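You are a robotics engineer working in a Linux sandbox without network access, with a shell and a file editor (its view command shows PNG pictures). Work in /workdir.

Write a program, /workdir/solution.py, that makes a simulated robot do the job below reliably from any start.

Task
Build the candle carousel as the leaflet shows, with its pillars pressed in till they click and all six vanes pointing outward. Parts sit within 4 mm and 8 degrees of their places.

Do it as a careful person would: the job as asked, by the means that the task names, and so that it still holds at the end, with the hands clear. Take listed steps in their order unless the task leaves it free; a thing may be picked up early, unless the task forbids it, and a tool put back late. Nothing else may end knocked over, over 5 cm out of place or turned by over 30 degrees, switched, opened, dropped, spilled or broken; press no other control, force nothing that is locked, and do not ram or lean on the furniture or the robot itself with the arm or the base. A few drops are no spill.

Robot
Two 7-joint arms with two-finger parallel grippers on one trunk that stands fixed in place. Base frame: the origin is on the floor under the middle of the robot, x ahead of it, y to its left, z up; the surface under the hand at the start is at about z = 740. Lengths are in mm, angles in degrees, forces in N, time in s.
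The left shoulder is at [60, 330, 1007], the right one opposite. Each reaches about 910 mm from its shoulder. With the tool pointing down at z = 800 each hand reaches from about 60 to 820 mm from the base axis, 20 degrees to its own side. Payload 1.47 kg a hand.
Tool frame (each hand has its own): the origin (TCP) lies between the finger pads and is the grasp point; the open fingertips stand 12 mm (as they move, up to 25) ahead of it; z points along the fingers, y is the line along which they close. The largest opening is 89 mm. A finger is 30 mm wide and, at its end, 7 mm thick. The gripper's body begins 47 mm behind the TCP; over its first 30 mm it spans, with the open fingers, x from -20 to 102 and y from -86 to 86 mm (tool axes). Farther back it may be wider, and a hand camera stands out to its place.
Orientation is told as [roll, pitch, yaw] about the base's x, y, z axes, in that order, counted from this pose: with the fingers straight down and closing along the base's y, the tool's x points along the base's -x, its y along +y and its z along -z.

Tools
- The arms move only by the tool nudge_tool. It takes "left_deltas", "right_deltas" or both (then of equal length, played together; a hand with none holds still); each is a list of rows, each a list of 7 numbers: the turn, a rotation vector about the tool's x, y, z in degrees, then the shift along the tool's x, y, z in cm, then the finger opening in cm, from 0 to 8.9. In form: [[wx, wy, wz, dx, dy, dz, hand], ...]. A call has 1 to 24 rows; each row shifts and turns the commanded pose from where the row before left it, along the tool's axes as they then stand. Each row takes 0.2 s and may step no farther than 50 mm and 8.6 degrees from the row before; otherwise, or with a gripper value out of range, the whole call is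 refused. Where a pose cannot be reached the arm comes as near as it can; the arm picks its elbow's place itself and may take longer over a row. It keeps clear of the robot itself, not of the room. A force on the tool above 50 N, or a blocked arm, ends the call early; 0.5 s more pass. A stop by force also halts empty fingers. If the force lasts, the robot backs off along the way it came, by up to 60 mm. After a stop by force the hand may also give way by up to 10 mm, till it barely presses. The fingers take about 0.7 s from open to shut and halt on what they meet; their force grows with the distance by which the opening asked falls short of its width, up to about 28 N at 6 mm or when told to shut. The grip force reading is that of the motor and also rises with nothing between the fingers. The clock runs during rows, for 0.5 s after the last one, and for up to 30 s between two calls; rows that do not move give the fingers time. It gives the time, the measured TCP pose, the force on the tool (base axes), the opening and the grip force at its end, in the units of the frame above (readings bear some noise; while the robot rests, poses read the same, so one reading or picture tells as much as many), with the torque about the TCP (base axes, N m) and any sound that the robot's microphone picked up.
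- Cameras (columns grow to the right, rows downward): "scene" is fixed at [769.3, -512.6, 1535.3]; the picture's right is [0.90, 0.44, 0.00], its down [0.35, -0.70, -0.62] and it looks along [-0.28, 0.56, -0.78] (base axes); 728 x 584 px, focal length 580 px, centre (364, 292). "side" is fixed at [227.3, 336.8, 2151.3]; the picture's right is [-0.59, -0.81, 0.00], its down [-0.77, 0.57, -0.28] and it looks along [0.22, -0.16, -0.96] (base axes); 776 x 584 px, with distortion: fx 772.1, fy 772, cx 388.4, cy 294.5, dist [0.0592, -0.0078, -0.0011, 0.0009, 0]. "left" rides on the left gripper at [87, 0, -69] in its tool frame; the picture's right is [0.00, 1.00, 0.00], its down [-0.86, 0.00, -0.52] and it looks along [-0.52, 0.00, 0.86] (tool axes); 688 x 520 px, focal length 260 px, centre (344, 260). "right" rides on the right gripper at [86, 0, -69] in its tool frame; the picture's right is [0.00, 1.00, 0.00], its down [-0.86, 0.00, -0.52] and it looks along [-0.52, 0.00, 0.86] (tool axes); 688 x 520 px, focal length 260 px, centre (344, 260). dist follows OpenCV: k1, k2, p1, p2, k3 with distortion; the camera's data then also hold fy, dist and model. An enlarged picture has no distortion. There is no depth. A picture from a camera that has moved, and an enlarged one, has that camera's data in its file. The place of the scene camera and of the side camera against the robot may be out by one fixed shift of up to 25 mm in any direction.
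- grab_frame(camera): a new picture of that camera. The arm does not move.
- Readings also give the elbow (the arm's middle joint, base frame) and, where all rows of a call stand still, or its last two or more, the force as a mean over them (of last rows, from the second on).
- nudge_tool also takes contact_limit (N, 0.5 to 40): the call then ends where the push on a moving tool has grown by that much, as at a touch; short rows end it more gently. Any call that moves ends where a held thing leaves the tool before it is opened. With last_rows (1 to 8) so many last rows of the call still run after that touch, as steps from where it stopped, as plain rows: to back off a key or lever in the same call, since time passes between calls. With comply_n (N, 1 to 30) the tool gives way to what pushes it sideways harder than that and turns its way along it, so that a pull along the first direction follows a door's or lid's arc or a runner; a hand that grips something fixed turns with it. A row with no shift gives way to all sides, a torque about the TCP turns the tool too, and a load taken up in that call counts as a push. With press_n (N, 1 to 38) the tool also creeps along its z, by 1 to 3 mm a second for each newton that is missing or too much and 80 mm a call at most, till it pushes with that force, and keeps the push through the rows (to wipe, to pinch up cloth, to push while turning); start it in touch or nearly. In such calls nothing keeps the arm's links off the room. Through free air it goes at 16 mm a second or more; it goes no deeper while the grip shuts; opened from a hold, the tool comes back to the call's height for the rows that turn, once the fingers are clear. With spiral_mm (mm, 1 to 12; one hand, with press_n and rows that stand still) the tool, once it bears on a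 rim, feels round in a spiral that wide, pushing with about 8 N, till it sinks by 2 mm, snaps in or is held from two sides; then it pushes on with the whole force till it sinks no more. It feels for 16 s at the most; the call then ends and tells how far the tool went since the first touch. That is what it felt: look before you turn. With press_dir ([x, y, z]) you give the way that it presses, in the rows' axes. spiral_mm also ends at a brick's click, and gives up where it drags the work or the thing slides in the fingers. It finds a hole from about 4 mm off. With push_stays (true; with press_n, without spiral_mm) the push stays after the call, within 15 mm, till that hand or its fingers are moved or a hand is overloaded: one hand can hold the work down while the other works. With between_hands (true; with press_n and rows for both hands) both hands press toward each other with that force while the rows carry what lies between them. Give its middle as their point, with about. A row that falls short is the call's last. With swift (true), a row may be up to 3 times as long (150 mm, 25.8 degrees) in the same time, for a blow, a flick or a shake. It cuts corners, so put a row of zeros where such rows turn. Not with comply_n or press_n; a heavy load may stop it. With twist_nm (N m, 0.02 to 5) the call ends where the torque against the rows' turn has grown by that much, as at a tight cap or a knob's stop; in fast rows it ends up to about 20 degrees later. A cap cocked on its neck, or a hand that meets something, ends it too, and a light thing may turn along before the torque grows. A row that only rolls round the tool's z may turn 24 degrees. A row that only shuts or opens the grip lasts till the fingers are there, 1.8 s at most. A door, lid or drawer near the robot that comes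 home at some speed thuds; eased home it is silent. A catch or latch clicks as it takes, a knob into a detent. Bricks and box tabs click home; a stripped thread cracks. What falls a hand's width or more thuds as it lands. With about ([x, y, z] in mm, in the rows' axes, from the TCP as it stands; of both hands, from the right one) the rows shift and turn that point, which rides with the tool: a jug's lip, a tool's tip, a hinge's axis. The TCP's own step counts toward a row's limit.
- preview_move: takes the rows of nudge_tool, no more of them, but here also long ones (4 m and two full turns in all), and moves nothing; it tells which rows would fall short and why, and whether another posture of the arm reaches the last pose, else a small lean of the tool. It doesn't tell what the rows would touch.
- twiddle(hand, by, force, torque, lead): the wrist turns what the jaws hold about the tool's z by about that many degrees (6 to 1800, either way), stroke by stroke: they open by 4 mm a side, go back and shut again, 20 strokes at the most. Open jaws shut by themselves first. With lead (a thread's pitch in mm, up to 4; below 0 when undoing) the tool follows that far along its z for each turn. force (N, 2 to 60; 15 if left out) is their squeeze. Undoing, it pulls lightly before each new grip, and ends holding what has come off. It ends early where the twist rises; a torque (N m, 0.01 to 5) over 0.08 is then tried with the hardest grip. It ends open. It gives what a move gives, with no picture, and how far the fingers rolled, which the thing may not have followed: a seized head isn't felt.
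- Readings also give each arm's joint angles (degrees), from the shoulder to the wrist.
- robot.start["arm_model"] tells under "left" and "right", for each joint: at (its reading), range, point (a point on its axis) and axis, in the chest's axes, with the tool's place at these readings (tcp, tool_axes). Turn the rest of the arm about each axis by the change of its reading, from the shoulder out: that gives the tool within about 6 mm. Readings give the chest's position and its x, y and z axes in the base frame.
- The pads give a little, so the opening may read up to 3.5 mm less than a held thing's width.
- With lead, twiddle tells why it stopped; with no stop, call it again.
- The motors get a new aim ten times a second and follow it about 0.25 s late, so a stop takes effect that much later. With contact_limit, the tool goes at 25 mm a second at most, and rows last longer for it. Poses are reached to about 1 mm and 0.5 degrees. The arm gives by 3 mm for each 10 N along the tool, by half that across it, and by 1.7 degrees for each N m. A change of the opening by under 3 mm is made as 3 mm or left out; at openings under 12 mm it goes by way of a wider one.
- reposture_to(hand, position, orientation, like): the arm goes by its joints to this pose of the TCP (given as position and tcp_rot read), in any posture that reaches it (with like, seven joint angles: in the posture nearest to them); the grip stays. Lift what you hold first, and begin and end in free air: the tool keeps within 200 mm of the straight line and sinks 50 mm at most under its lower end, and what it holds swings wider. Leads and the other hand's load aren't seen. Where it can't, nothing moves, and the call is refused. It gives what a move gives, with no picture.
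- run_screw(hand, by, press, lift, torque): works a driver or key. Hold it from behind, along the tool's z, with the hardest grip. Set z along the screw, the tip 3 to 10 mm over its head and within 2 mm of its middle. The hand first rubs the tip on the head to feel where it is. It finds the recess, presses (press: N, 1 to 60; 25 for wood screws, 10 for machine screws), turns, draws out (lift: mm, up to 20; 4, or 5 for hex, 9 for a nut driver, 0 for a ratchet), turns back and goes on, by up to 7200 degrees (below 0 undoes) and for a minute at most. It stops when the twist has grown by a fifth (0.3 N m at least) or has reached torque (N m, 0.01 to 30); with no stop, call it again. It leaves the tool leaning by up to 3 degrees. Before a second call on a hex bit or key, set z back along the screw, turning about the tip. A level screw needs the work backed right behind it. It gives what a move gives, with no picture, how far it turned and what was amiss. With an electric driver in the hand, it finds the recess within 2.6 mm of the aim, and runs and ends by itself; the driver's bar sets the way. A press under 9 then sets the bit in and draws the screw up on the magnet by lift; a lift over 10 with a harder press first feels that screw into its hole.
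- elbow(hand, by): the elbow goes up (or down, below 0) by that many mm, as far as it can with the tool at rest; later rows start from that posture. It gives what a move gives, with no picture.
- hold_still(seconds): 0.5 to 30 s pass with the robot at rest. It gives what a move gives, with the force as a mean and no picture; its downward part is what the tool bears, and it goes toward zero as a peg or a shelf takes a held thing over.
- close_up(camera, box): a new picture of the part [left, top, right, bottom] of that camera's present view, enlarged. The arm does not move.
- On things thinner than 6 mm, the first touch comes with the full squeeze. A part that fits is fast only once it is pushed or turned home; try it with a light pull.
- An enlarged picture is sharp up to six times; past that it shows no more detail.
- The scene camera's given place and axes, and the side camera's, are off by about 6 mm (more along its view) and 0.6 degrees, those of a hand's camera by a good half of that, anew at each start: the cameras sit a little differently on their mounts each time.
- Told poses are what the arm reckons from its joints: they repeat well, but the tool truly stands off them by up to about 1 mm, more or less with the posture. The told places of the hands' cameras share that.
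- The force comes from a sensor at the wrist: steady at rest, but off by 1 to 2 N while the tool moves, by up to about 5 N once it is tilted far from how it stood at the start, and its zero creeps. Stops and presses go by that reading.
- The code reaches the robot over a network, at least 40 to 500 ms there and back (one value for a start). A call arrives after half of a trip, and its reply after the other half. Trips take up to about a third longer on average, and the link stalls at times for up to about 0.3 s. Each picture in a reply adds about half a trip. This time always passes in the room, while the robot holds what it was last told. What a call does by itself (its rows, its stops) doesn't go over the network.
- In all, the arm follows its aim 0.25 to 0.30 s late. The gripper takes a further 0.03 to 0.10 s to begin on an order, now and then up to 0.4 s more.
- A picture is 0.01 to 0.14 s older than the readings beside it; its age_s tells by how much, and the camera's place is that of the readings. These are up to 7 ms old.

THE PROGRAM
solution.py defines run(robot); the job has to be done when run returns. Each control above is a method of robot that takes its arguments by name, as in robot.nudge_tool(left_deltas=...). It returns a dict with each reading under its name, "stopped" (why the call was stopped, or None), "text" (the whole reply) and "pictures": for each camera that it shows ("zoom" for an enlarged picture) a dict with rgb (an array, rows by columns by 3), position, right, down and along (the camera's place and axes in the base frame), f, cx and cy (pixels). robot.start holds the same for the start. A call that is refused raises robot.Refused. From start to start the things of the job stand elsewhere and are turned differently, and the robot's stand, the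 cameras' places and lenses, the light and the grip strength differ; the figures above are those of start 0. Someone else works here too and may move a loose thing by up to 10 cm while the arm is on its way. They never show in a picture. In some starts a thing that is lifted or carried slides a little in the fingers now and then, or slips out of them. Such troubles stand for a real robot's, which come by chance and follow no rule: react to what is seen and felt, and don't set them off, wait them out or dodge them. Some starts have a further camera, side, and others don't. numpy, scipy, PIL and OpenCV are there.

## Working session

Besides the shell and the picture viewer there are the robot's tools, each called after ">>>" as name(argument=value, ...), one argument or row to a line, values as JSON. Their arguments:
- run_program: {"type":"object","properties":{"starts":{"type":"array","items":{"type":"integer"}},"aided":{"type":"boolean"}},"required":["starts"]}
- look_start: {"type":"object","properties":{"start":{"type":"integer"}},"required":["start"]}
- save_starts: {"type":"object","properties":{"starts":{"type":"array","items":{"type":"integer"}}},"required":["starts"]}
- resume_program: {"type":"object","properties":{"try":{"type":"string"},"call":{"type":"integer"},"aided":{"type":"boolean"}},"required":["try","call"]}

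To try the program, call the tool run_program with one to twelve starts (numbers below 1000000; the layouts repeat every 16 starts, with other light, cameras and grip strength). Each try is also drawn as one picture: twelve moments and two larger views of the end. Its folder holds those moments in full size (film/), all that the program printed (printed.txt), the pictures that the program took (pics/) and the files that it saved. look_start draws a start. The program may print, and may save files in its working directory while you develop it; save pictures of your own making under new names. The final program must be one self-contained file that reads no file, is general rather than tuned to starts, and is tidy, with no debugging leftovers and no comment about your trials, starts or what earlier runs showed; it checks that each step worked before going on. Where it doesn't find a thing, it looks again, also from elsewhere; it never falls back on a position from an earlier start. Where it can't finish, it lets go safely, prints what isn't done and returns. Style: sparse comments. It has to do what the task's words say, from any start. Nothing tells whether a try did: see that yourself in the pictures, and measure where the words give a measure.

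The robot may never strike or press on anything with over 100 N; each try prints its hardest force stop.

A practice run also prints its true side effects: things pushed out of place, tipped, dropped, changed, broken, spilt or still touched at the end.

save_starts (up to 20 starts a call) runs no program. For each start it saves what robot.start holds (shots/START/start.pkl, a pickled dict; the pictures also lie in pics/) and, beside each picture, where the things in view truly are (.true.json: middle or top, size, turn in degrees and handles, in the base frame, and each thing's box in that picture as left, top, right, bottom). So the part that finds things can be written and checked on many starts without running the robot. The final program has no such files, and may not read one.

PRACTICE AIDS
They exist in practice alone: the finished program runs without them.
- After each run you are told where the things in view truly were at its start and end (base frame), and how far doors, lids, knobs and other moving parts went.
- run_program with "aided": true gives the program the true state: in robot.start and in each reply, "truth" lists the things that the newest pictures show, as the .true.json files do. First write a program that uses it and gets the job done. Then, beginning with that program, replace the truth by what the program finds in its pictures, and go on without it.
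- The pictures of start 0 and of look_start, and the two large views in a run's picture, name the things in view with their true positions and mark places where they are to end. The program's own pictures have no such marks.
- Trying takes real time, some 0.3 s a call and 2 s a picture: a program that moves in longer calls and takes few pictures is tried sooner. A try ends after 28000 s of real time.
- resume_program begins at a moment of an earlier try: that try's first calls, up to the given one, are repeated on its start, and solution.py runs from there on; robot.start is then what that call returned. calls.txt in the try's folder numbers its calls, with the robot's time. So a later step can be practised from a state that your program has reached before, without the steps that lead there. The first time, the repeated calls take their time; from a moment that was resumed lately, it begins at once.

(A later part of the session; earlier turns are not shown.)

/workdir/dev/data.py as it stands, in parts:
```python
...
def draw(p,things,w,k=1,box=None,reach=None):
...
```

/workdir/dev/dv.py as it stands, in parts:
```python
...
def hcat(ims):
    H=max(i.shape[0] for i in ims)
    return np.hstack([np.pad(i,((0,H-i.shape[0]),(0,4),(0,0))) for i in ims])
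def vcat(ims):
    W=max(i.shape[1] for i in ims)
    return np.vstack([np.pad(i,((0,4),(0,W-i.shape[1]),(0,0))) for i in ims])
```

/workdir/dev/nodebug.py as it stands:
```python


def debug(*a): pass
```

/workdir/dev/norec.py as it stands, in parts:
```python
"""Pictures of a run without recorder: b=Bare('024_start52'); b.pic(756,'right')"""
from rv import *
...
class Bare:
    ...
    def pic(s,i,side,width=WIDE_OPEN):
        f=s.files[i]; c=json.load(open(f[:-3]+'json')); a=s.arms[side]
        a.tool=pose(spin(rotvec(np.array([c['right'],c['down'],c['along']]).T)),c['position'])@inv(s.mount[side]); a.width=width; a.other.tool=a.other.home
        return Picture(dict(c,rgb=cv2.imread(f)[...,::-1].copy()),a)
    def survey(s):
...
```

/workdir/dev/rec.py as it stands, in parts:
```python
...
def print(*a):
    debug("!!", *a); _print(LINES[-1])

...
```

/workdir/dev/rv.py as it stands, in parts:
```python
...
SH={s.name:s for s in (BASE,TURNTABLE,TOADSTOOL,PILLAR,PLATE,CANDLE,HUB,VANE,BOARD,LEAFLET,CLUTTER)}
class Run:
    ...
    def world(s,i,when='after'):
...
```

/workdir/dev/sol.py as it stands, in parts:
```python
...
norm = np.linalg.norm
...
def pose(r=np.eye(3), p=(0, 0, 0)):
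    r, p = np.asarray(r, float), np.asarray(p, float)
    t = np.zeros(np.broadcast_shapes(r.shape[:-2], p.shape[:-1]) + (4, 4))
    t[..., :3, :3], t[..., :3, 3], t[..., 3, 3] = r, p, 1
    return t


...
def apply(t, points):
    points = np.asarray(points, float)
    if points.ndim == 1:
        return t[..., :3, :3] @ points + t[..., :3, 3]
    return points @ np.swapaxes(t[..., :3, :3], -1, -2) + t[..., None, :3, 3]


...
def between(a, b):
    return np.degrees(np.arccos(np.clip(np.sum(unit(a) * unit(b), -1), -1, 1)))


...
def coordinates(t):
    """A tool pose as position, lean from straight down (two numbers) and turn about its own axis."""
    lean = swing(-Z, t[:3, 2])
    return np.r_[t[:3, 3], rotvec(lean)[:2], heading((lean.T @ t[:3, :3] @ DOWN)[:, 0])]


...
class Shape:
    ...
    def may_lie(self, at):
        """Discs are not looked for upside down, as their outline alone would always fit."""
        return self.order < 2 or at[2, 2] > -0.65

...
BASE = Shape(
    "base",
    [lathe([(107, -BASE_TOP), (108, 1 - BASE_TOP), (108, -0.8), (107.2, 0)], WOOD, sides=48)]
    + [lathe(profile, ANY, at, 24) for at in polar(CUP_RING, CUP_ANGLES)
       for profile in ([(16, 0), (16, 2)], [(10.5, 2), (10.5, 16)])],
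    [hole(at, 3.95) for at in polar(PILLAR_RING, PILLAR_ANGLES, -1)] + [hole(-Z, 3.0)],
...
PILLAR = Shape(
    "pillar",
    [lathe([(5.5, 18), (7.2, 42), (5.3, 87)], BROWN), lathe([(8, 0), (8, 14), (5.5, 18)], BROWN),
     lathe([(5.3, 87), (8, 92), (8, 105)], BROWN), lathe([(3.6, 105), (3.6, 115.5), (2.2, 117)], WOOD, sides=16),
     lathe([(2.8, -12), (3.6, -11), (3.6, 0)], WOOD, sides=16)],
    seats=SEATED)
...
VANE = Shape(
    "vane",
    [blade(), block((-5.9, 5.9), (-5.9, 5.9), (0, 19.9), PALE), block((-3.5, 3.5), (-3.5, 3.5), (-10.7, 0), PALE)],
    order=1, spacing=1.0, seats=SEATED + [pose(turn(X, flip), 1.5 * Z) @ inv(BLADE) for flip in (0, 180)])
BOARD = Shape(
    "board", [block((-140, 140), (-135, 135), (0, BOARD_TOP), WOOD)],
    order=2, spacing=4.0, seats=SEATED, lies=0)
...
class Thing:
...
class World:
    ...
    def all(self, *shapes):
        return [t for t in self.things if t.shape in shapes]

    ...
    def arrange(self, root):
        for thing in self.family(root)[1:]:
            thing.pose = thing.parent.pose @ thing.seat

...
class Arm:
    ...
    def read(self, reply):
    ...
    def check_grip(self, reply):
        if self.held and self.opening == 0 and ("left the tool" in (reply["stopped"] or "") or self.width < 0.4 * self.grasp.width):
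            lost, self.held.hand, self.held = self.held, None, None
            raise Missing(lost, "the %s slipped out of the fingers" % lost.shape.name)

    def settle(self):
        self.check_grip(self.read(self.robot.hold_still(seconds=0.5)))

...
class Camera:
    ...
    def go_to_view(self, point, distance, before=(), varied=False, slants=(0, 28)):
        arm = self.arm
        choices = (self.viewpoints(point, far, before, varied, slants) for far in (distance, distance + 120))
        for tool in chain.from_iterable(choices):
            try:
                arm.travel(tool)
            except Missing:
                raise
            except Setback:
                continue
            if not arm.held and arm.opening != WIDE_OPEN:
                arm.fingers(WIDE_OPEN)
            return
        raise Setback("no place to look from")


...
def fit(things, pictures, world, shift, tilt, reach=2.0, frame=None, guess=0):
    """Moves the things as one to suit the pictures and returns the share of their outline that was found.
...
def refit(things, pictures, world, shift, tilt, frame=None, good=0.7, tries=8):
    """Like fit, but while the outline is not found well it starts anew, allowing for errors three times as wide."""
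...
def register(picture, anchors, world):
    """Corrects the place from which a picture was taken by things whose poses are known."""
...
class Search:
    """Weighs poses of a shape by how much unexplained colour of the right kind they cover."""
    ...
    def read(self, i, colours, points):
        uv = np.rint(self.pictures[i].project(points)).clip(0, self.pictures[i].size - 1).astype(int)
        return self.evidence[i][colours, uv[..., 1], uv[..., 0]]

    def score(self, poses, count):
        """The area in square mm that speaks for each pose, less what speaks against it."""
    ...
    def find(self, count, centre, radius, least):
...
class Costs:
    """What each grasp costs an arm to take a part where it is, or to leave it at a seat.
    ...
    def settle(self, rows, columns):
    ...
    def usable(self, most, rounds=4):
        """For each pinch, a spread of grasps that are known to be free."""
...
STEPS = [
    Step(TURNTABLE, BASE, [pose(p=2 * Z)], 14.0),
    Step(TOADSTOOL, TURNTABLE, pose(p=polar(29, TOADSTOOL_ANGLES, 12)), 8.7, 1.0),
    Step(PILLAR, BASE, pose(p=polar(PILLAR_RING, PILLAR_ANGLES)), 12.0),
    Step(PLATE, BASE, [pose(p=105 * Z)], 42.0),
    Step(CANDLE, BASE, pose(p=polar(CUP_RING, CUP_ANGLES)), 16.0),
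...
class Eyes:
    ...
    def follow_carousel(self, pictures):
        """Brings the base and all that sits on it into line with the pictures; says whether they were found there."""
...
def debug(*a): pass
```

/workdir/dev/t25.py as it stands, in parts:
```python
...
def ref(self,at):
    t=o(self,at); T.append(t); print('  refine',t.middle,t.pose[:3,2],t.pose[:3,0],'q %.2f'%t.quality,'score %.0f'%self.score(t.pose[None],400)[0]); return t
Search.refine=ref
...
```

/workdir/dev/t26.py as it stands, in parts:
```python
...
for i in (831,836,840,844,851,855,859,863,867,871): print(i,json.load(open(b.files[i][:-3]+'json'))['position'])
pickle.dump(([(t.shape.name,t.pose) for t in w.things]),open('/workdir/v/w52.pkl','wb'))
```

View /workdir/v/a.png

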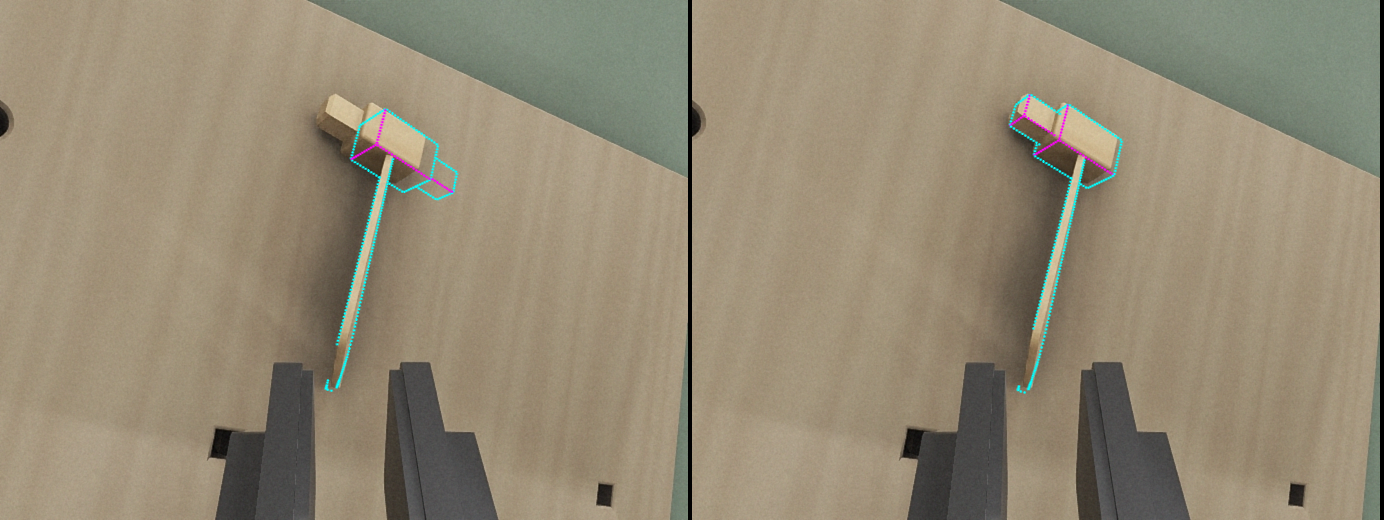

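View /workdir/v/b.png

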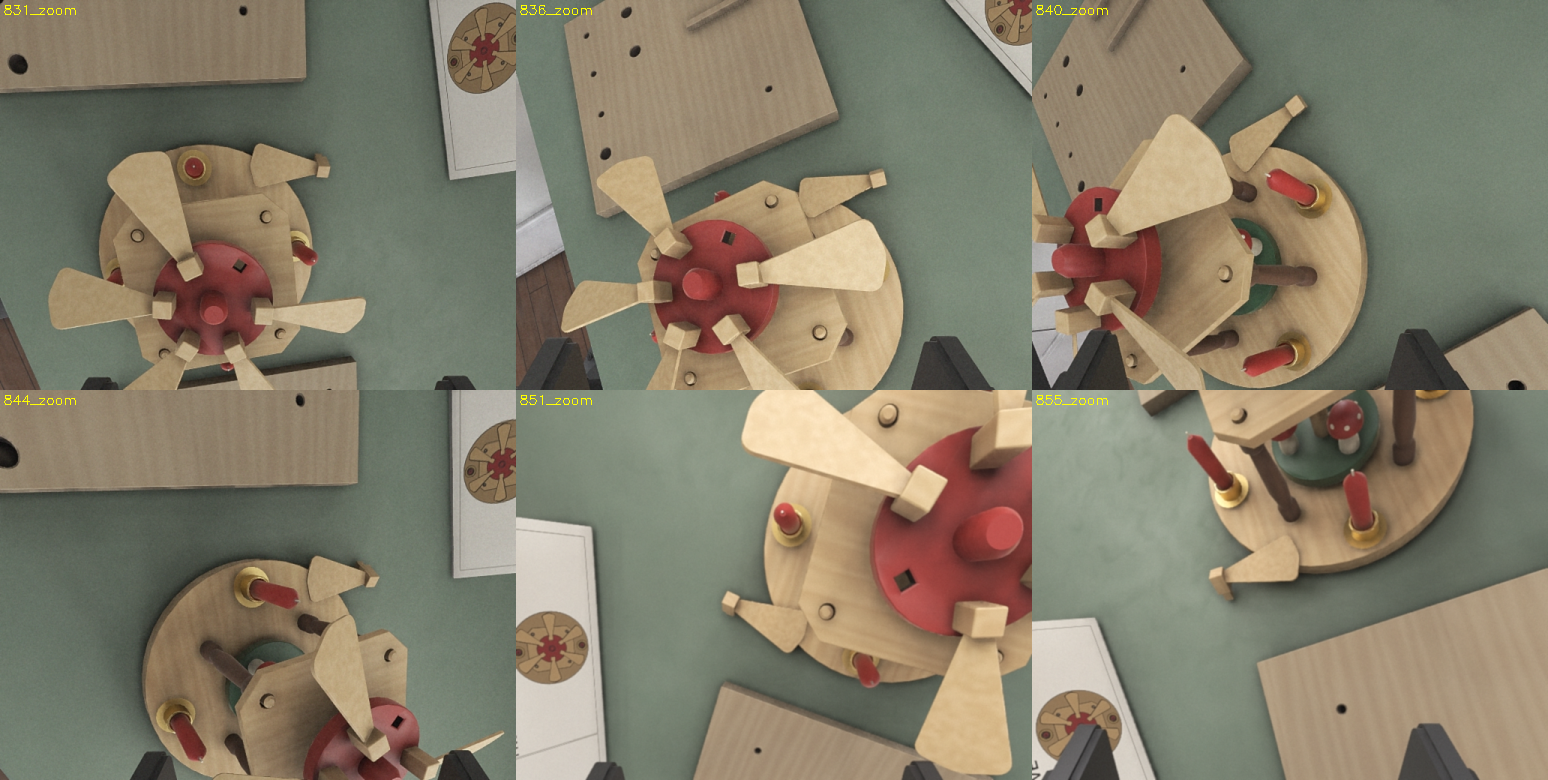

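```bash
cd /workdir; cat src/30_kin.py; cat > dev/t27.py <<'E'
from norec import *
b=Bare('024_start52'); b.survey(); w=b.w
base=w.all(BASE)[0]; e=b.job.eyes; e.base=base; e.height=base.pose[2,3]
for st in STEPS:
    for seat in st.seats[:5]:
        t=Thing(st.shape,None); t.parent=w.all(st.parent)[0]; t.seat=seat; w.things.append(t); w.arrange(base)
ps=[b.pic(i,'left') for i in (840,844)]
print(e.follow_carousel(ps))
for p in ps: register(p,w.all(BASE,BOARD),w)
o=Search.refine; T=[]
def ref(self,at):
    t=o(self,at); T.append(t); print('  refine',t.middle,t.pose[:3,2],t.pose[:3,0],'q %.2f'%t.quality,'score %.0f'%self.score(t.pose[None],400)[0]); return t
Search.refine=ref
f=Search(VANE,ps,w).find(1,np.array([690,-10]),260,0.6); print(f[0].pose)
cv2.imwrite('/workdir/v/a.png',hcat([draw(p,w.things,w,1) for p in ps]))
for a in b.job.arms:
    c=Costs(a,f[0]); print(a.side,np.isfinite(c.values).sum(),c.values.size,c.values.min())
    print([(g.width,round(g.cost,1),coordinates(f[0].pose@g.tool).round()) for g in c.usable(10)][:3])
    i,k=np.nonzero(np.isfinite(c.values)); c.settle(i,k); print(np.isfinite(c.values).sum(),c.values.min())
pickle.dump((w.low,w.high,[(t.shape.name,t.pose) for t in w.things]),open('/workdir/v/w52.pkl','wb'))
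E
cd dev; export OPENBLAS_NUM_THREADS=1; time python3 t27.py
```

```text
# ---------------------------------------------------------------- the gripper and the arm's kinematics

EYE = np.array([87.0, 0, -69])
WIDE_OPEN = 88.0


def tip(opening):
    """How far the fingertips stand ahead of the TCP."""
    return np.sqrt(55 ** 2 - ((opening - 18) / 2) ** 2) - 30


def gripper_boxes(opening):
    """Boxes (x, y and z ranges) that cover the half of the gripper with y > 0; the first is the finger's pad."""
    h, t = opening / 2, tip(opening)
    return np.array([
        [-15.4, 15.4, h, h + 7.2, t - 40, t], [-12, 12, h + 1, h + 10, t - 40, t - 3],
        [-8.5, 8.5, h + 1, h + 13.5, t - 40, t - 6.5], [-14, 14, min(h + 2, 30), h + 19, -50, t - 36],
        [-7.5, 7.5, h + 10, h + 33, -50, t - 45], [-7.5, 7.5, h + 10, 55 + 0.75 * h, -70 - 0.4 * h, t - 54],
        [-25, 25, 0, 52, -62, -47], [-30, 30, 0, 52, -95, -62], [-38, 38, 0, 52, -190, -95],
        [-60, -30, 0, 20, -122, -79], [73, 111, 0, 15, -100, -62], [35, 85, 0, 6, -126, -85],
    ]).reshape(-1, 3, 2)


def box_distance(boxes, points):
    """From points in the tool's frame to the nearest of the mirrored boxes; below 0 inside."""
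    x, y, z = (np.float32(c) for c in (points[..., 0], np.abs(points[..., 1]), points[..., 2]))
    best = np.full(x.shape, 1e4, np.float32)
    for (x0, x1), (y0, y1), (z0, z1) in np.float32(boxes):
        dx, dz = np.maximum(x0 - x, x - x1), np.maximum(z0 - z, z - z1)
        dy = np.maximum(y0 - y, y - y1) if y0 else y - y1
        deep = np.maximum(np.maximum(dx, dy), dz)
        away = np.sqrt(np.maximum(dx, 0) ** 2 + np.maximum(dy, 0) ** 2 + np.maximum(dz, 0) ** 2)
        best = np.minimum(best, np.where(deep < 0, deep, away))
    return best


def gripper_points(opening, dense=False):
    """The corners of the boxes, or points all over them."""
    counts = [(9, 3, 11)] + [(5, 3, 9)] * 2 + [(4, 4, 4)] * 9 if dense else [(2, 2, 2)] * 12
    points = np.concatenate([grid(*(np.linspace(*span, k) for span, k in zip(box, n))) for box, n in zip(gripper_boxes(opening), counts)])
    return np.concatenate([points, points * (1, -1, 1)])


def two_turns(w1, w2, a, b, branch):
    """Angles such that turn(w1) @ turn(w2) @ a = b."""
    c, n = w1 @ w2, np.cross(w1, w2)
    p, q = (c * (a @ w2) - b @ w1) / (c * c - 1), (c * (b @ w1) - a @ w2) / (c * c - 1)
    rest = (np.sum(a * a, -1) - p ** 2 - q ** 2 - 2 * p * q * c) / (n @ n)
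    middle = p[..., None] * w1 + q[..., None] * w2 + branch * np.sqrt(np.maximum(rest, 0))[..., None] * n
    return angle_about(w1, middle, b), angle_about(w2, a, middle), rest >= 0


class Kinematics:
    """Closed-form postures of one arm, one for each angle of its last joint."""
    LAST = np.arange(-168.0, 169.0, 8.0)

    def __init__(self, model, chest, chest_axes):
        axes = np.array(chest_axes, float).T
        self.at = np.array(model["at"], float)
        self.low, self.high = np.array(model["range"], float).T
        self.points, self.axes = np.array(model["point"]) @ axes.T + chest, unit(np.array(model["axis"]) @ axes.T)
        self.tool = pose(spin(rotvec(axes @ np.array(model["tool_axes"]).T)), axes @ model["tcp"] + chest)
        self.shoulder = self.points[0]
        self.branch = min((1, -1), key=lambda b: norm(self.solve(self.tool, self.at[6], b)[0] - self.at[3:]))

    def solve(self, tool, last, branch):
        """Joints 4 to 7, the elbow, the wrist and the reach to spare."""
        s, e, w = self.points[[0, 3, 5]]
        moved = tool @ inv(self.tool)
        hand = moved[..., :3, :3] @ turn(self.axes[6], self.at[6] - last)
        wrist = apply(moved, self.points[6]) + hand @ (w - self.points[6])
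        upper, fore, span = norm(s - e), norm(w - e), norm(wrist - s, axis=-1)
        now = angle_about(self.axes[3], s - e, w - e)
        cosine = (upper ** 2 + fore ** 2 - span ** 2) / (2 * upper * fore)
        t4 = np.sign(now) * np.degrees(np.arccos(cosine.clip(-1, 1))) - now
        r4 = turn(self.axes[3], t4)
        t5, t6, found = two_turns(self.axes[4], self.axes[5], ((s - wrist)[..., None, :] @ hand)[..., 0, :], (s - e) @ r4 + e - w, branch)
        r3 = hand @ np.swapaxes(r4 @ turn(self.axes[4], t5) @ turn(self.axes[5], t6), -1, -2)
        middle = (self.low + self.high)[3:] / 2
        q = wrapped(np.stack([t4, t5, t6, last - self.at[6] + 0 * t4], -1) + self.at[3:] - middle) + middle
        return q, r3 @ (e - s) + s, wrist, np.where(found, upper + fore - span, -100)

    def swivel(self, elbow, wrist):
        return np.abs(angle_about(unit(wrist - self.shoulder), Z, elbow - self.shoulder))

    def best(self, tools, least=6.0):
        """The easiest posture for each pose: its strain (inf if there is none), joints 4 to 7, elbow and wrist."""
        q, elbow, wrist, spare = self.solve(tools[:, None], self.LAST, self.branch)
        swivel, room = self.swivel(elbow, wrist), np.minimum(q - self.low[3:], self.high[3:] - q).min(-1)
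        strain = (swivel / 20) ** 2 + (np.maximum(0, 50 - spare) / 22) ** 2 + (np.maximum(0, 35 - room) / 15) ** 2
        strain = np.where((spare > least) & (room > 10) & (swivel < 35), strain + np.clip((30 - q[..., 2]) / 25, 0, 2), np.inf)
        return [a[np.arange(len(tools)), strain.argmin(-1)] for a in (strain, q, elbow, wrist)]

    def natural(self, tool):
        _, q, _, wrist = self.best(tool[None])
        return np.r_[-heading(wrist[0] - self.shoulder), 0, 0, q[0]]

    def forward(self, q):
        """The tool's pose, and a point and the direction of each joint's axis."""
        t, points, axes = np.eye(4) + np.zeros(q.shape[:-1] + (1, 1)), [], []
        for i, (point, axis) in enumerate(zip(self.points, self.axes)):
            points.append(apply(t, point))
            axes.append(t[..., :3, :3] @ axis)
            r = turn(axis, q[..., i] - self.at[i])
            t = t @ pose(r, point - r @ point)
        return t @ self.tool, np.stack(points, -2), np.stack(axes, -2)

    def track(self, ways, joints):
        """The joints along ways of equal length, moved as little as can be, and how far the tool strays."""
        q, passed, stray = np.tile(joints, (len(ways), 1)), [], np.zeros(len(ways))
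        for goal in np.swapaxes(ways, 0, 1):
            for _ in range(2):
                tool, points, axes = self.forward(q)
                rates = np.concatenate([np.cross(axes, tool[:, None, :3, 3] - points) / 300, axes], -1)
                error = np.c_[(goal - tool)[:, :3, 3] / 300, np.cross(tool[:, :3, :3], goal[:, :3, :3], axis=1).sum(-1) / 2]
                ease = np.radians(0.25 * (np.maximum(0, 30 - q + self.low) - np.maximum(0, 30 + q - self.high)))
                wanted = error - np.einsum("njk,nj->nk", rates, ease)
                step = rates @ np.linalg.solve(np.swapaxes(rates, 1, 2) @ rates + 1e-4 * np.eye(6), wanted[..., None])
                q = np.clip(q + np.degrees(step[..., 0] + ease).clip(-40, 40), self.low, self.high)
            passed.append(q)
            stray = np.maximum(stray, 300 * norm(error, axis=1))
        return np.stack(passed, 1), stray
True
  refine [739.69  28.41 755.91] [-0.13 -0.47  0.87] [-0.97  0.23 -0.02] q 0.85 score 1349
  refine [737.59  29.5  755.2 ] [-0.09 -0.55  0.83] [-0.98  0.21  0.03] q 0.67 score 1359
  refine [739.84  28.52 755.44] [-0.13 -0.51  0.85] [-0.97  0.23 -0.01] q 0.84 score 1364
  refine [737.15  26.77 749.98] [0.24 0.87 0.44] [ 0.96 -0.26 -0.  ] q 0.36 score 815
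  refine [739.84  28.53 755.45] [-0.13 -0.51  0.85] [-0.97  0.23 -0.01] q 0.81 score 1363
  refine [736.95  23.16 766.05] [ 0.1   0.49 -0.86] [-0.97  0.23  0.02] q 0.76 score 1098
  refine [739.65  28.42 755.92] [-0.13 -0.47  0.87] [-0.97  0.23 -0.02] q 0.85 score 1349
  refine [737.03  23.4  766.04] [ 0.11  0.47 -0.88] [-0.97  0.23 -0.  ] q 0.74 score 1093
[[ -0.97  -0.2   -0.13 772.03]
 [  0.23  -0.85  -0.47  23.53]
 [ -0.02  -0.49   0.87 751.44]
 [  0.     0.     0.     1.  ]]
left 64 4824 3.215679161342585
[]
0 inf
right 175 4824 1.998298668443276
[]
0 inf
real	0m12.362s
user	0m11.858s
sys	0m0.246s
```

View /workdir/v/a.png

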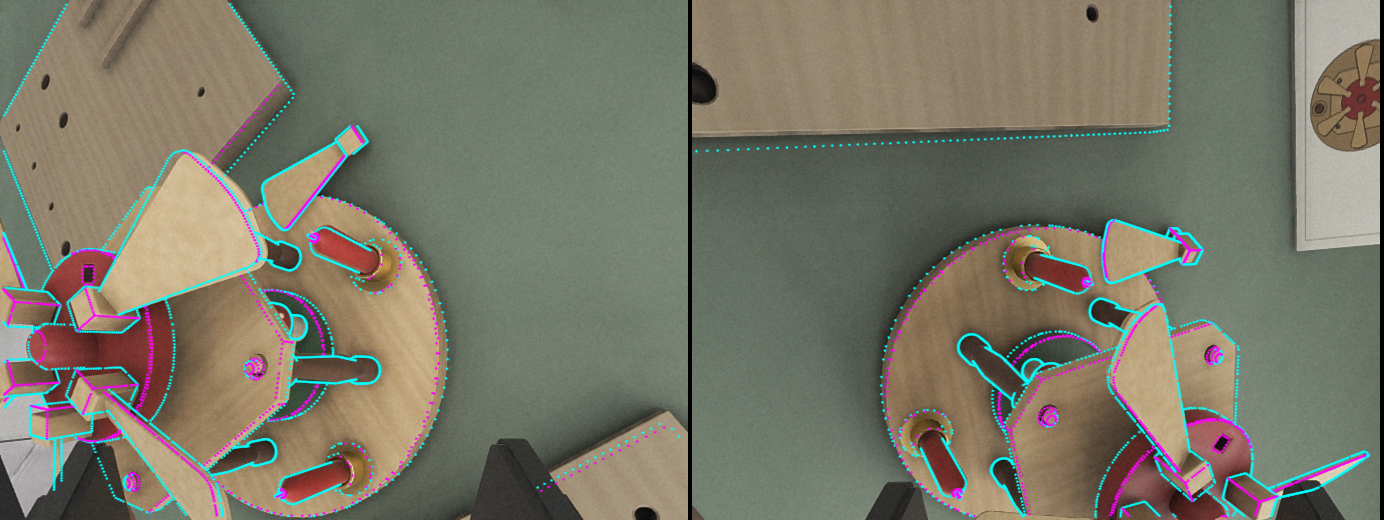

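```bash
cd /workdir; for d in runs/01[3-9]_* runs/02*; do s=$(grep -h "Setback\|Not done" $d/printed.txt 2>/dev/null | sed 's/Setback: //; s/ out of the fingers//; s/the //g' | uniq -c | awk '{$1=$1};1' | tr '\n' ';' | cut -c1-260); echo "${d#runs/} $s"; done; cat dev/setdown.py; cat dev/rec.py; cat build.sh
```

```text
013_start1 
013_start10 
013_start2 
014_start10 
014_start2 
014_start3 
014_start6 
015_start10 
015_start2 
015_start6 
016_start0 
016_start11 
016_start13 
016_start14 
016_start5 
016_start7 
016_start8 
016_start9 
017_start12 1 242.2 c123 p22 !! toadstool has to be grasped in another way;5 735.6 c370 p59 !! no way to grasp a top plate;
017_start13 
017_start14 
017_start15 
017_start4 1 270.5 c126 p22 !! toadstool has to be grasped in another way;
017_start9 1 231.2 c126 p22 !! toadstool has to be grasped in another way;1 1314.6 c675 p109 !! a vane does not sit well;
018_start17 
018_start18 1 942.5 c500 p80 !! vane is no longer where it was;1 1393.3 c739 p121 !! vane has to be grasped in another way;
018_start19 
018_start22 
018_start24 1 348.8 c201 p30 !! toadstool did not go in;
018_start26 1 859.2 c445 p76 !! hub slipped;1 868.8 c454 p78 !! no way to grasp a hub as it seems to lie;1 877.9 c462 p80 !! no way to grasp a hub as it seems to lie;1 886.9 c470 p82 !! no way to grasp a hub as it seems to lie;1 896.1 c478 p84 !! no way to grasp a hub as 
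019_start20 1 276.9 c131 p22 !! toadstool has to be grasped in another way;
019_start21 
019_start23 
019_start24 1 252.1 c149 p26 !! toadstool is no longer where it was;
019_start25 1 234.7 c124 p22 !! toadstool has to be grasped in another way;
019_start26 1 1222.5 c626 p103 !! a vane is not in its place;1 1256.7 c647 p108 !! no way to grasp a vane as it seems to lie;1 1274.6 c656 p110 !! no way to grasp a vane as it seems to lie;1 1287.7 c664 p112 !! no way to grasp a vane as it seems to lie;1 1301.7 c672 p114 
020_start16 
020_start26 
020_start27 1 219.1 c114 p22 !! toadstool is no longer where it was;
020_start28 1 256.2 c122 p22 !! toadstool has to be grasped in another way;
020_start29 
020_start30 
021_start33 1 219.2 c104 p18 !! TEST set down turntable;1 577.0 c264 p42 !! TEST set down pillar;1 717.9 c330 p51 !! TEST set down pillar;1 989.6 c474 p76 !! no place to set top plate down;1 1042.7 c495 p79 !! no place to set candle down;1 1097.6 c518 p83 !! no place to s
021_start35 1 186.1 c101 p18 !! no place to set turntable down;1 427.4 c210 p34 !! no place to set pillar down;1 493.9 c240 p38 !! no place to set pillar down;1 769.2 c376 p57 !! no place to set top plate down;1 846.5 c407 p60 !! TEST set down candle;1 947.7 c453 p67 !! T
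021_start38 1 179.3 c102 p18 !! TEST set down turntable;1 225.2 c125 p21 !! turntable is no longer where it was;1 564.3 c277 p42 !! TEST set down pillar;1 673.2 c331 p49 !! TEST set down pillar;1 929.5 c476 p74 !! no place to set top plate down;1 993.1 c502 p77 !! TEST se
021_start40 1 179.8 c106 p18 !! TEST set down turntable;1 407.7 c228 p37 !! TEST set down pillar;1 502.3 c289 p47 !! TEST set down pillar;1 701.9 c418 p69 !! no place to set top plate down;1 779.3 c453 p72 !! TEST set down candle;1 869.0 c502 p79 !! TEST set down candle;1
021_start42 1 182.4 c101 p18 !! TEST set down turntable;1 457.0 c235 p40 !! no place to set pillar down;1 525.1 c271 p44 !! TEST set down pillar;1 601.0 c318 p52 !! a pillar is not in its place;1 854.6 c461 p74 !! no place to set top plate down;1 919.9 c487 p77 !! TEST se
021_start45 1 156.6 c94 p18 !! no place to set turntable down;1 340.3 c192 p34 !! TEST set down pillar;1 418.1 c232 p41 !! no place to set pillar down;1 625.3 c352 p60 !! no place to set top plate down;1 692.0 c378 p63 !! TEST set down candle;1 819.1 c432 p71 !! TEST set 
022_start31 
022_start32 
022_start34 
022_start36 1 246.0 c130 p22 !! toadstool has to be grasped in another way;1 352.3 c174 p27 !! toadstool is no longer where it was;
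022_start37 
022_start39 
023_start41 1 243.9 c129 p22 !! toadstool has to be grasped in another way;
023_start43 
023_start44 1 247.0 c126 p22 !! toadstool has to be grasped in another way;1 319.5 c156 p25 !! toadstool slipped;
023_start46 
023_start49 
023_start51 
024_start47 1 hub is no longer where it was;
024_start52 1 toadstool has to be grasped in another way;1 top plate slipped;2 vane slipped;1 vane is no longer where it was;1 a vane is not in its place;8 no way to grasp a vane as it seems to lie;1 Not done: vane (1 not in place, 0 not clicked);
024_start54 
024_start56 1 toadstool is no longer where it was;1 vane slipped;
024_start58 
024_start61 


# practice only: sets some parts down on the table after picking them, so that they have to be found and taken again
QUOTA = {TURNTABLE: 1, PILLAR: 2, CANDLE: 2, HUB: 1, PLATE: 1}
_deliver = Job.deliver
def _d(self, step, planned):
    arm = next(arm for arm in self.arms if arm.held)
    part = arm.held
    if QUOTA.get(step.shape) and not getattr(self, "just", None) is step.shape:
        QUOTA[step.shape] -= 1
        self.just = step.shape
        self.set_down(arm)
        raise Missing(part, "TEST set down " + step.shape.name)
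    _deliver(self, step, planned)
    self.just = None
Job.deliver = _d


import pickle, time, traceback
np.set_printoptions(suppress=True, precision=1, linewidth=200)
SHOTS, LINES, JOB, LOG = [], [], [], []
_init = Picture.__init__
def _rec(self, shot, arm):
    _init(self, shot, arm)
    self.n = len(SHOTS)
    SHOTS.append(dict(shot={k: v for k, v in shot.items() if k != "rgb"}, side=arm.side, tool=arm.tool, width=arm.width, tag="", other=(arm.other.tool, arm.other.width), before=state(), lens=arm.lens, tint=arm.tint))
Picture.__init__ = _rec
def state():
    if not JOB: return None
    th = JOB[0].world.things
    return [(t.shape.name, t.pose, th.index(t.parent) if t.parent in th else None, t.seat, t.hand and t.hand.side) for t in th]
def debug(*a):
    clock = next((e[2]["clock"] for e in LOG[::-1] if "clock" in e[2]), 0)
    LINES.append("%6.1f c%d p%d " % (clock, len(LOG), len(SHOTS) - 1) + " ".join("%.2f" % x if isinstance(x, (float, np.floating)) else str(x) for x in a))
    if SHOTS and a[0] in ("pick", "held", "check", "take", "carousel", "turntable", "hub") or SHOTS and "after" not in SHOTS[-1]: SHOTS[-1]["after"] = state()
_print = print
def print(*a):
    debug("!!", *a); _print(LINES[-1])

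class Log:
    def __init__(s, robot):
        s.r, s.start, s.Refused = robot, robot.start, robot.Refused
    def __getattr__(s, n):
        f = getattr(s.r, n)
        def g(**kw):
            r = f(**kw)
            LOG.append((n, kw, {k: v for k, v in r.items() if k not in ("pictures", "truth") and (k != "text" or n == "preview_move")}, r.get("truth") if r.get("pictures") else None))
            if r.get("heard"): debug("heard", r["heard"])
            if r.get("stopped") and "as was asked" not in r["stopped"]: debug("STOP", r["stopped"][:90])
            return r
        return g
_jinit = Job.__init__
def _job(self, robot):
    _jinit(self, robot); JOB.append(self)
Job.__init__ = _job
_note = Job.note
def _n(self, trouble):
    if not isinstance(trouble, Setback): print("EXC", traceback.format_exc()[-900:])
    _note(self, trouble)
Job.note = _n
main = run
def run(robot):
    try: main(Log(robot))
    except Exception: _print(traceback.format_exc()[-1200:])
    finally:
        _print("cpu %.0f pics %d mem %d" % (time.process_time(), len(SHOTS), __import__("resource").getrusage(0).ru_maxrss // 1024))
        open("debug.txt", "w").write("\n".join(LINES) + "\n")
        w = JOB[0].world
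        pickle.dump(dict(shots=SHOTS, log=LOG, end=state(), bounds=(w.low, w.high), lens={a.side: a.lens for a in JOB[0].arms}, start={k: v for k, v in robot.start.items() if k != "pictures"}), open("rec.pkl", "wb"))
#!/bin/bash
# build.sh [extra dev file]: concatenates src/*.py (+ dev file) into solution.py
cd /workdir; cat src/*.py $@ > solution.py; cat src/*.py dev/nodebug.py > dev/sol.py
```

```bash
cd /workdir; cat dev/ed.py; cat src/10_geom.py | sed -n 1,148p | grep -n "^def \|^class " ; cd dev; export OPENBLAS_NUM_THREADS=1; (time python3 t21.py '02[23]' > /workdir/v/t21_before.txt) 2>&1 | grep real; cat /workdir/v/t21_before.txt; time python3 t20.py vane,pillar,candle 24
```

```text
def sub(f,a,b):
    f='/workdir/src/'+f.removesuffix('.py')+'.py'; s=open(f).read(); assert s.count(a)==1,(f,a,s.count(a)); open(f,'w').write(s.replace(a,b))
def cut(f,a,b,new):
    f='/workdir/src/'+f.removesuffix('.py')+'.py'; s=open(f).read(); assert s.count(a)==1,(f,a,s.count(a)); i=s.index(a); j=s.index(b,i) if b else len(s); open(f,'w').write(s[:i]+new+s[j:])
20:class Setback(Exception):
24:class Missing(Setback):
34:def unit(v):
39:def turn(axis, degrees):
46:def spin(rotvec):
50:def rotvec(r):
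54:def pose(r=np.eye(3), p=(0, 0, 0)):
61:def upright(p, yaw=0.0):
65:def inv(t):
70:def apply(t, points):
77:def shifted(t, by):
81:def backed(t, by):
85:def polar(radius, degrees, z=0.0):
90:def heading(v):
94:def between(a, b):
98:def angle_about(axis, a, b):
103:def swing(a, b):
108:def wrapped(degrees, period=360.0):
112:def grid(*axes):
116:def resampled(items, count):
120:def thinned(items, most):
124:def coordinates(t):
130:def tool_pose(c):
135:def through(points, steps):
145:def apart(a, b):
real	2m12.907s
022_start31 12s | pl 88 | tu 88 | hu 87 | pi 90 | ca 90 | to 91 | va 90
022_start32 14s | pl 94 | tu 76 | hu 89 | pi 91 | ca 91 | to 88 | va 89
022_start34 15s | pl 93 | tu 87 | hu 88 | pi 92 | ca 91 | to 86 | va 81
022_start36 20s | pl 91 | tu 82 | hu 85 | pi 81 | ca 81 | to 81 | va 87
022_start37 21s | pl 94 | tu 85 | hu 88 | pi 90 | ca 85 | to 79 | va 81
022_start39 15s | pl 97 | tu 88 | hu 88 | pi 89 | ca 94 | to 89 | va 77(e3 t66/74)
023_start41 20s | pl 84 | tu 79 | hu 81 | pi 91 | ca 80 | to 73 | va 92
023_start43 38s | pl 92 | tu 84 | hu 86 | pi 81 | ca 84 | to 88 | va 82
023_start44 15s | pl 94 | tu 86 | hu 88 | pi 91 | ca 88 | to 85 | va 91
023_start46 29s | pl 87 | tu 73 | hu 74 | pi 78 | ca 71(e5 t0/0) | to 75(e4 t79/78) | va 82
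023_start49 22s | pl 88 | tu 82 | hu 81 | pi 85 | ca 83 | to 78 | va 82
023_start51 18s | pl 88 | tu 83 | hu 83 | pi 92 | ca 83 | to 83 | va 88multiprocessing.pool.RemoteTraceback: 
"""
Traceback (most recent call last):
  File "/workdir/dev/t20.py", line 26, in one
    r=Run(18,26); ids=[(77,78),(79,80),(81,82),(83,84),(95,96),(97,98)][i%6]; w=r.world(ids[0],'before'); pics=[r.pic(k) for k in ids]
                                                                                                                ~~~~~^^^
  File "/workdir/dev/rv.py", line 21, in pic
    p=Picture(dict(e['shot'],rgb=cv2.imread(s.files[i])[...,::-1].copy()),a); p.entry=e; return p
                                            ~~~~~~~^^^
IndexError: list index out of range
"""

The above exception was the direct cause of the following exception:

Traceback (most recent call last):
  File "/workdir/dev/t20.py", line 48, in <module>
    for n,ok,l in P.imap(one,[(n,i) for n in sys.argv[1].split(',') for i in range(int(sys.argv[2]))]):
                  ~~~~~~^^^^^^^^^^^^^^^^^^^^^^^^^^^^^^^^^^^^^^^^^^^^^^^^^^^^^^^^^^^^^^^^^^^^^^^^^^^^^^
IndexError: list index out of range

real	0m0.990s
user	0m0.728s
sys	0m0.121s
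```

```bash
cd /workdir; cat > dev/t28.py <<'E'
"""quality of a pose and its turned-over twin in the close-ups before picking"""
from rv import *
from multiprocessing import Pool
import re
def one(d):
    cv2.setNumThreads(1); s=int(d.split('start')[1]); r=Run(int(d.split('/')[-1][:3]),s); out=[]
    for l in open(d+'/debug.txt'):
        m=re.search(r' p(\d+) pick ([a-z ]+) (\d\.\d+)',l)
        if not m: continue
        i=int(m[1]); p=r.pic(i); w=r.world(i,'before')
        t=min([t for t in w.all(SH[m[2]]) if not t.parent],key=lambda t:norm(t.middle-apply(p.tool,65*Z)))
        if not t.shape.may_lie(t.pose@t.shape.turned_over): continue
        q=refit([t],[p],w,(2,2,.5),(1.2,1.2,3)); tilt=between(t.pose[:3,2],Z)
        t.pose=t.pose@t.shape.turned_over; t0=time.time()
        q2=refit([t],[p],w,(2,2,.5),(1.2,1.2,3))
        out.append((t.shape.name,d[-11:],i,round(tilt),round(q,2),round(q2,2),round(time.time()-t0,1)))
    return out
if __name__=='__main__':
    with Pool(2) as P: A=sum(P.map(one,[d for d in sorted(glob.glob('/workdir/runs/02[0-3]_*')) if os.path.exists(d+'/rec.pkl') and os.path.exists(d+'/pics')]),[])
    for n in sorted({a[0] for a in A}):
        for up in (True,False):
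            B=sorted([a for a in A if a[0]==n and (a[3]<10)==up],key=lambda a:a[4]-a[5])
            if B: print(n,'upright' if up else 'lying',len(B),'median margin %.2f'%np.median([a[4]-a[5] for a in B]),'time %.1f'%np.mean([a[6] for a in B]),[(a[1],a[2],float(a[4]),float(a[5])) for a in B[:4]])
E
cd dev; export OPENBLAS_NUM_THREADS=1; time python3 t28.py
```

```text
candle upright 106 median margin 0.04 time 0.0 [('023_start49', 66, 0.7, 0.88), ('021_start40', 72, 0.84, 0.95), ('021_start40', 82, 0.73, 0.84), ('023_start46', 74, 0.78, 0.89)]
pillar upright 103 median margin 0.13 time 0.0 [('023_start46', 47, 0.7, 0.77), ('023_start46', 35, 0.75, 0.79), ('020_start27', 38, 0.73, 0.75), ('021_start42', 47, 0.67, 0.65)]
pillar lying 2 median margin 0.02 time 0.0 [('021_start33', 45, 0.82, 0.81), ('021_start42', 55, 0.77, 0.73)]
toadstool upright 52 median margin 0.52 time 0.3 [('022_start36', 37, 0.68, 0.47), ('023_start46', 30, 0.73, 0.4), ('023_start43', 22, 0.76, 0.38), ('022_start31', 22, 0.75, 0.36)]
toadstool lying 27 median margin 0.54 time 0.3 [('022_start36', 27, 0.35, 0.15), ('020_start27', 22, 0.39, 0.16), ('023_start44', 23, 0.78, 0.47), ('023_start46', 22, 0.75, 0.29)]
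vane upright 95 median margin 0.07 time 0.0 [('023_start49', 94, 0.72, 0.82), ('020_start27', 102, 0.7, 0.74), ('023_start46', 93, 0.82, 0.86), ('020_start26', 91, 0.84, 0.82)]
vane lying 49 median margin 0.07 time 0.1 [('020_start27', 85, 0.76, 0.8), ('021_start38', 106, 0.84, 0.88), ('020_start29', 99, 0.77, 0.8), ('021_start40', 103, 0.89, 0.91)]
real	0m41.473s
user	1m12.915s
sys	0m1.112s
```

```bash
cd /workdir; cat > dev/t29.py <<'E'
from rv import *
ims=[]
for n,s,i in ((20,27,85),(21,38,106),(20,29,99),(23,49,94),(21,33,45),(21,42,55)):
    r=Run(n,s); p=r.pic(i); w=r.world(i,'before'); sh=PILLAR if i<60 else VANE
    t=min([t for t in w.all(sh) if not t.parent],key=lambda t:norm(t.middle-apply(p.tool,65*Z))); row=[]; qs=[]
    for k in range(3):
        qs.append(refit([t],[p],w,(2,2,.5),(1.2,1.2,3)))
        if k==0: box=np.r_[apply(t.pose,sh.sparse),apply(t.pose@sh.turned_over,sh.sparse)]
        if k<2: row.append(draw(p,[t],w,380,box))
        t.pose=t.pose@sh.turned_over
    print(n,s,i,np.round(qs,2)); ims.append(hcat(row))
cv2.imwrite('/workdir/v/a.png',vcat([hcat(ims[i:i+2]) for i in (0,2,4)]))
E
cd dev; export OPENBLAS_NUM_THREADS=1; python3 t29.py
```

```text
20 27 85 [0.76 0.8  0.85]
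21 38 106 [0.84 0.88 0.89]
20 29 99 [0.77 0.8  0.87]
23 49 94 [0.72 0.82 0.87]
21 33 45 [0.82 0.81 0.92]
21 42 55 [0.77 0.73 0.77]
```

View /workdir/v/a.png

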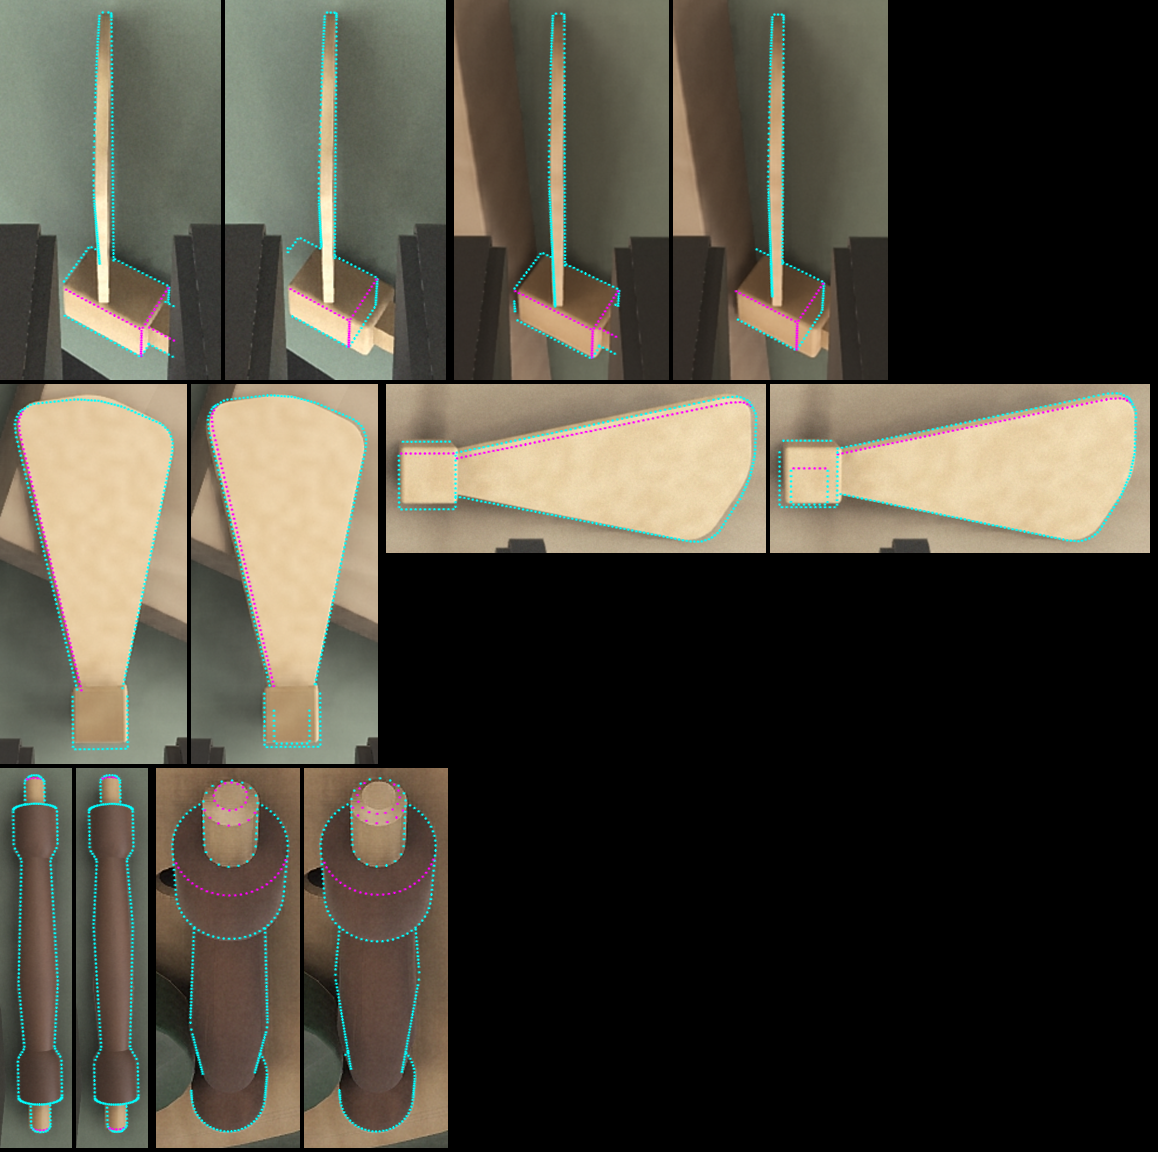

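```bash
cd /workdir; python3 - <<'E'
s=open('dev/t28.py').read()
a=s.index("        t.pose=t.pose@t.shape.turned_over; t0"); b=s.index("        out.append")
s=s[:a]+"""        start=t.pose; t0=time.time(); Q=[]
        for at in (start,start@t.shape.turned_over):
            t.pose=at; Q.append([fit([t],[p],w,1.5,2.0) for _ in range(3)][-1])
        q,q2=Q
"""+s[b:]
open('dev/t28.py','w').write(s)
E
cd dev; export OPENBLAS_NUM_THREADS=1; time python3 t28.py
```

```text
candle upright 106 median margin 0.02 time 0.1 [('021_start40', 75, 0.94, 0.96), ('022_start39', 74, 0.91, 0.93), ('020_start30', 72, 0.9, 0.91), ('023_start43', 68, 0.92, 0.93)]
pillar upright 103 median margin 0.12 time 0.2 [('021_start45', 45, 0.82, 0.81), ('023_start49', 36, 0.85, 0.84), ('021_start42', 40, 0.85, 0.83), ('022_start31', 34, 0.78, 0.76)]
pillar lying 2 median margin 0.05 time 0.2 [('021_start42', 55, 0.77, 0.74), ('021_start33', 45, 0.91, 0.84)]
toadstool upright 52 median margin 0.46 time 0.2 [('022_start36', 37, 0.73, 0.5), ('023_start41', 27, 0.77, 0.41), ('021_start35', 26, 0.82, 0.45), ('023_start43', 30, 0.8, 0.43)]
toadstool lying 27 median margin 0.50 time 0.2 [('022_start36', 27, 0.37, 0.15), ('020_start27', 22, 0.44, 0.21), ('022_start36', 23, 0.77, 0.42), ('022_start37', 22, 0.73, 0.36)]
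vane upright 95 median margin 0.09 time 0.2 [('022_start31', 78, 0.89, 0.88), ('023_start46', 93, 0.87, 0.85), ('023_start41', 89, 0.84, 0.81), ('020_start30', 83, 0.85, 0.81)]
vane lying 49 median margin 0.09 time 0.2 [('020_start27', 85, 0.78, 0.79), ('021_start45', 115, 0.82, 0.82), ('021_start38', 106, 0.89, 0.88), ('021_start40', 103, 0.91, 0.9)]
real	0m53.829s
user	1m39.313s
sys	0m0.767s
```

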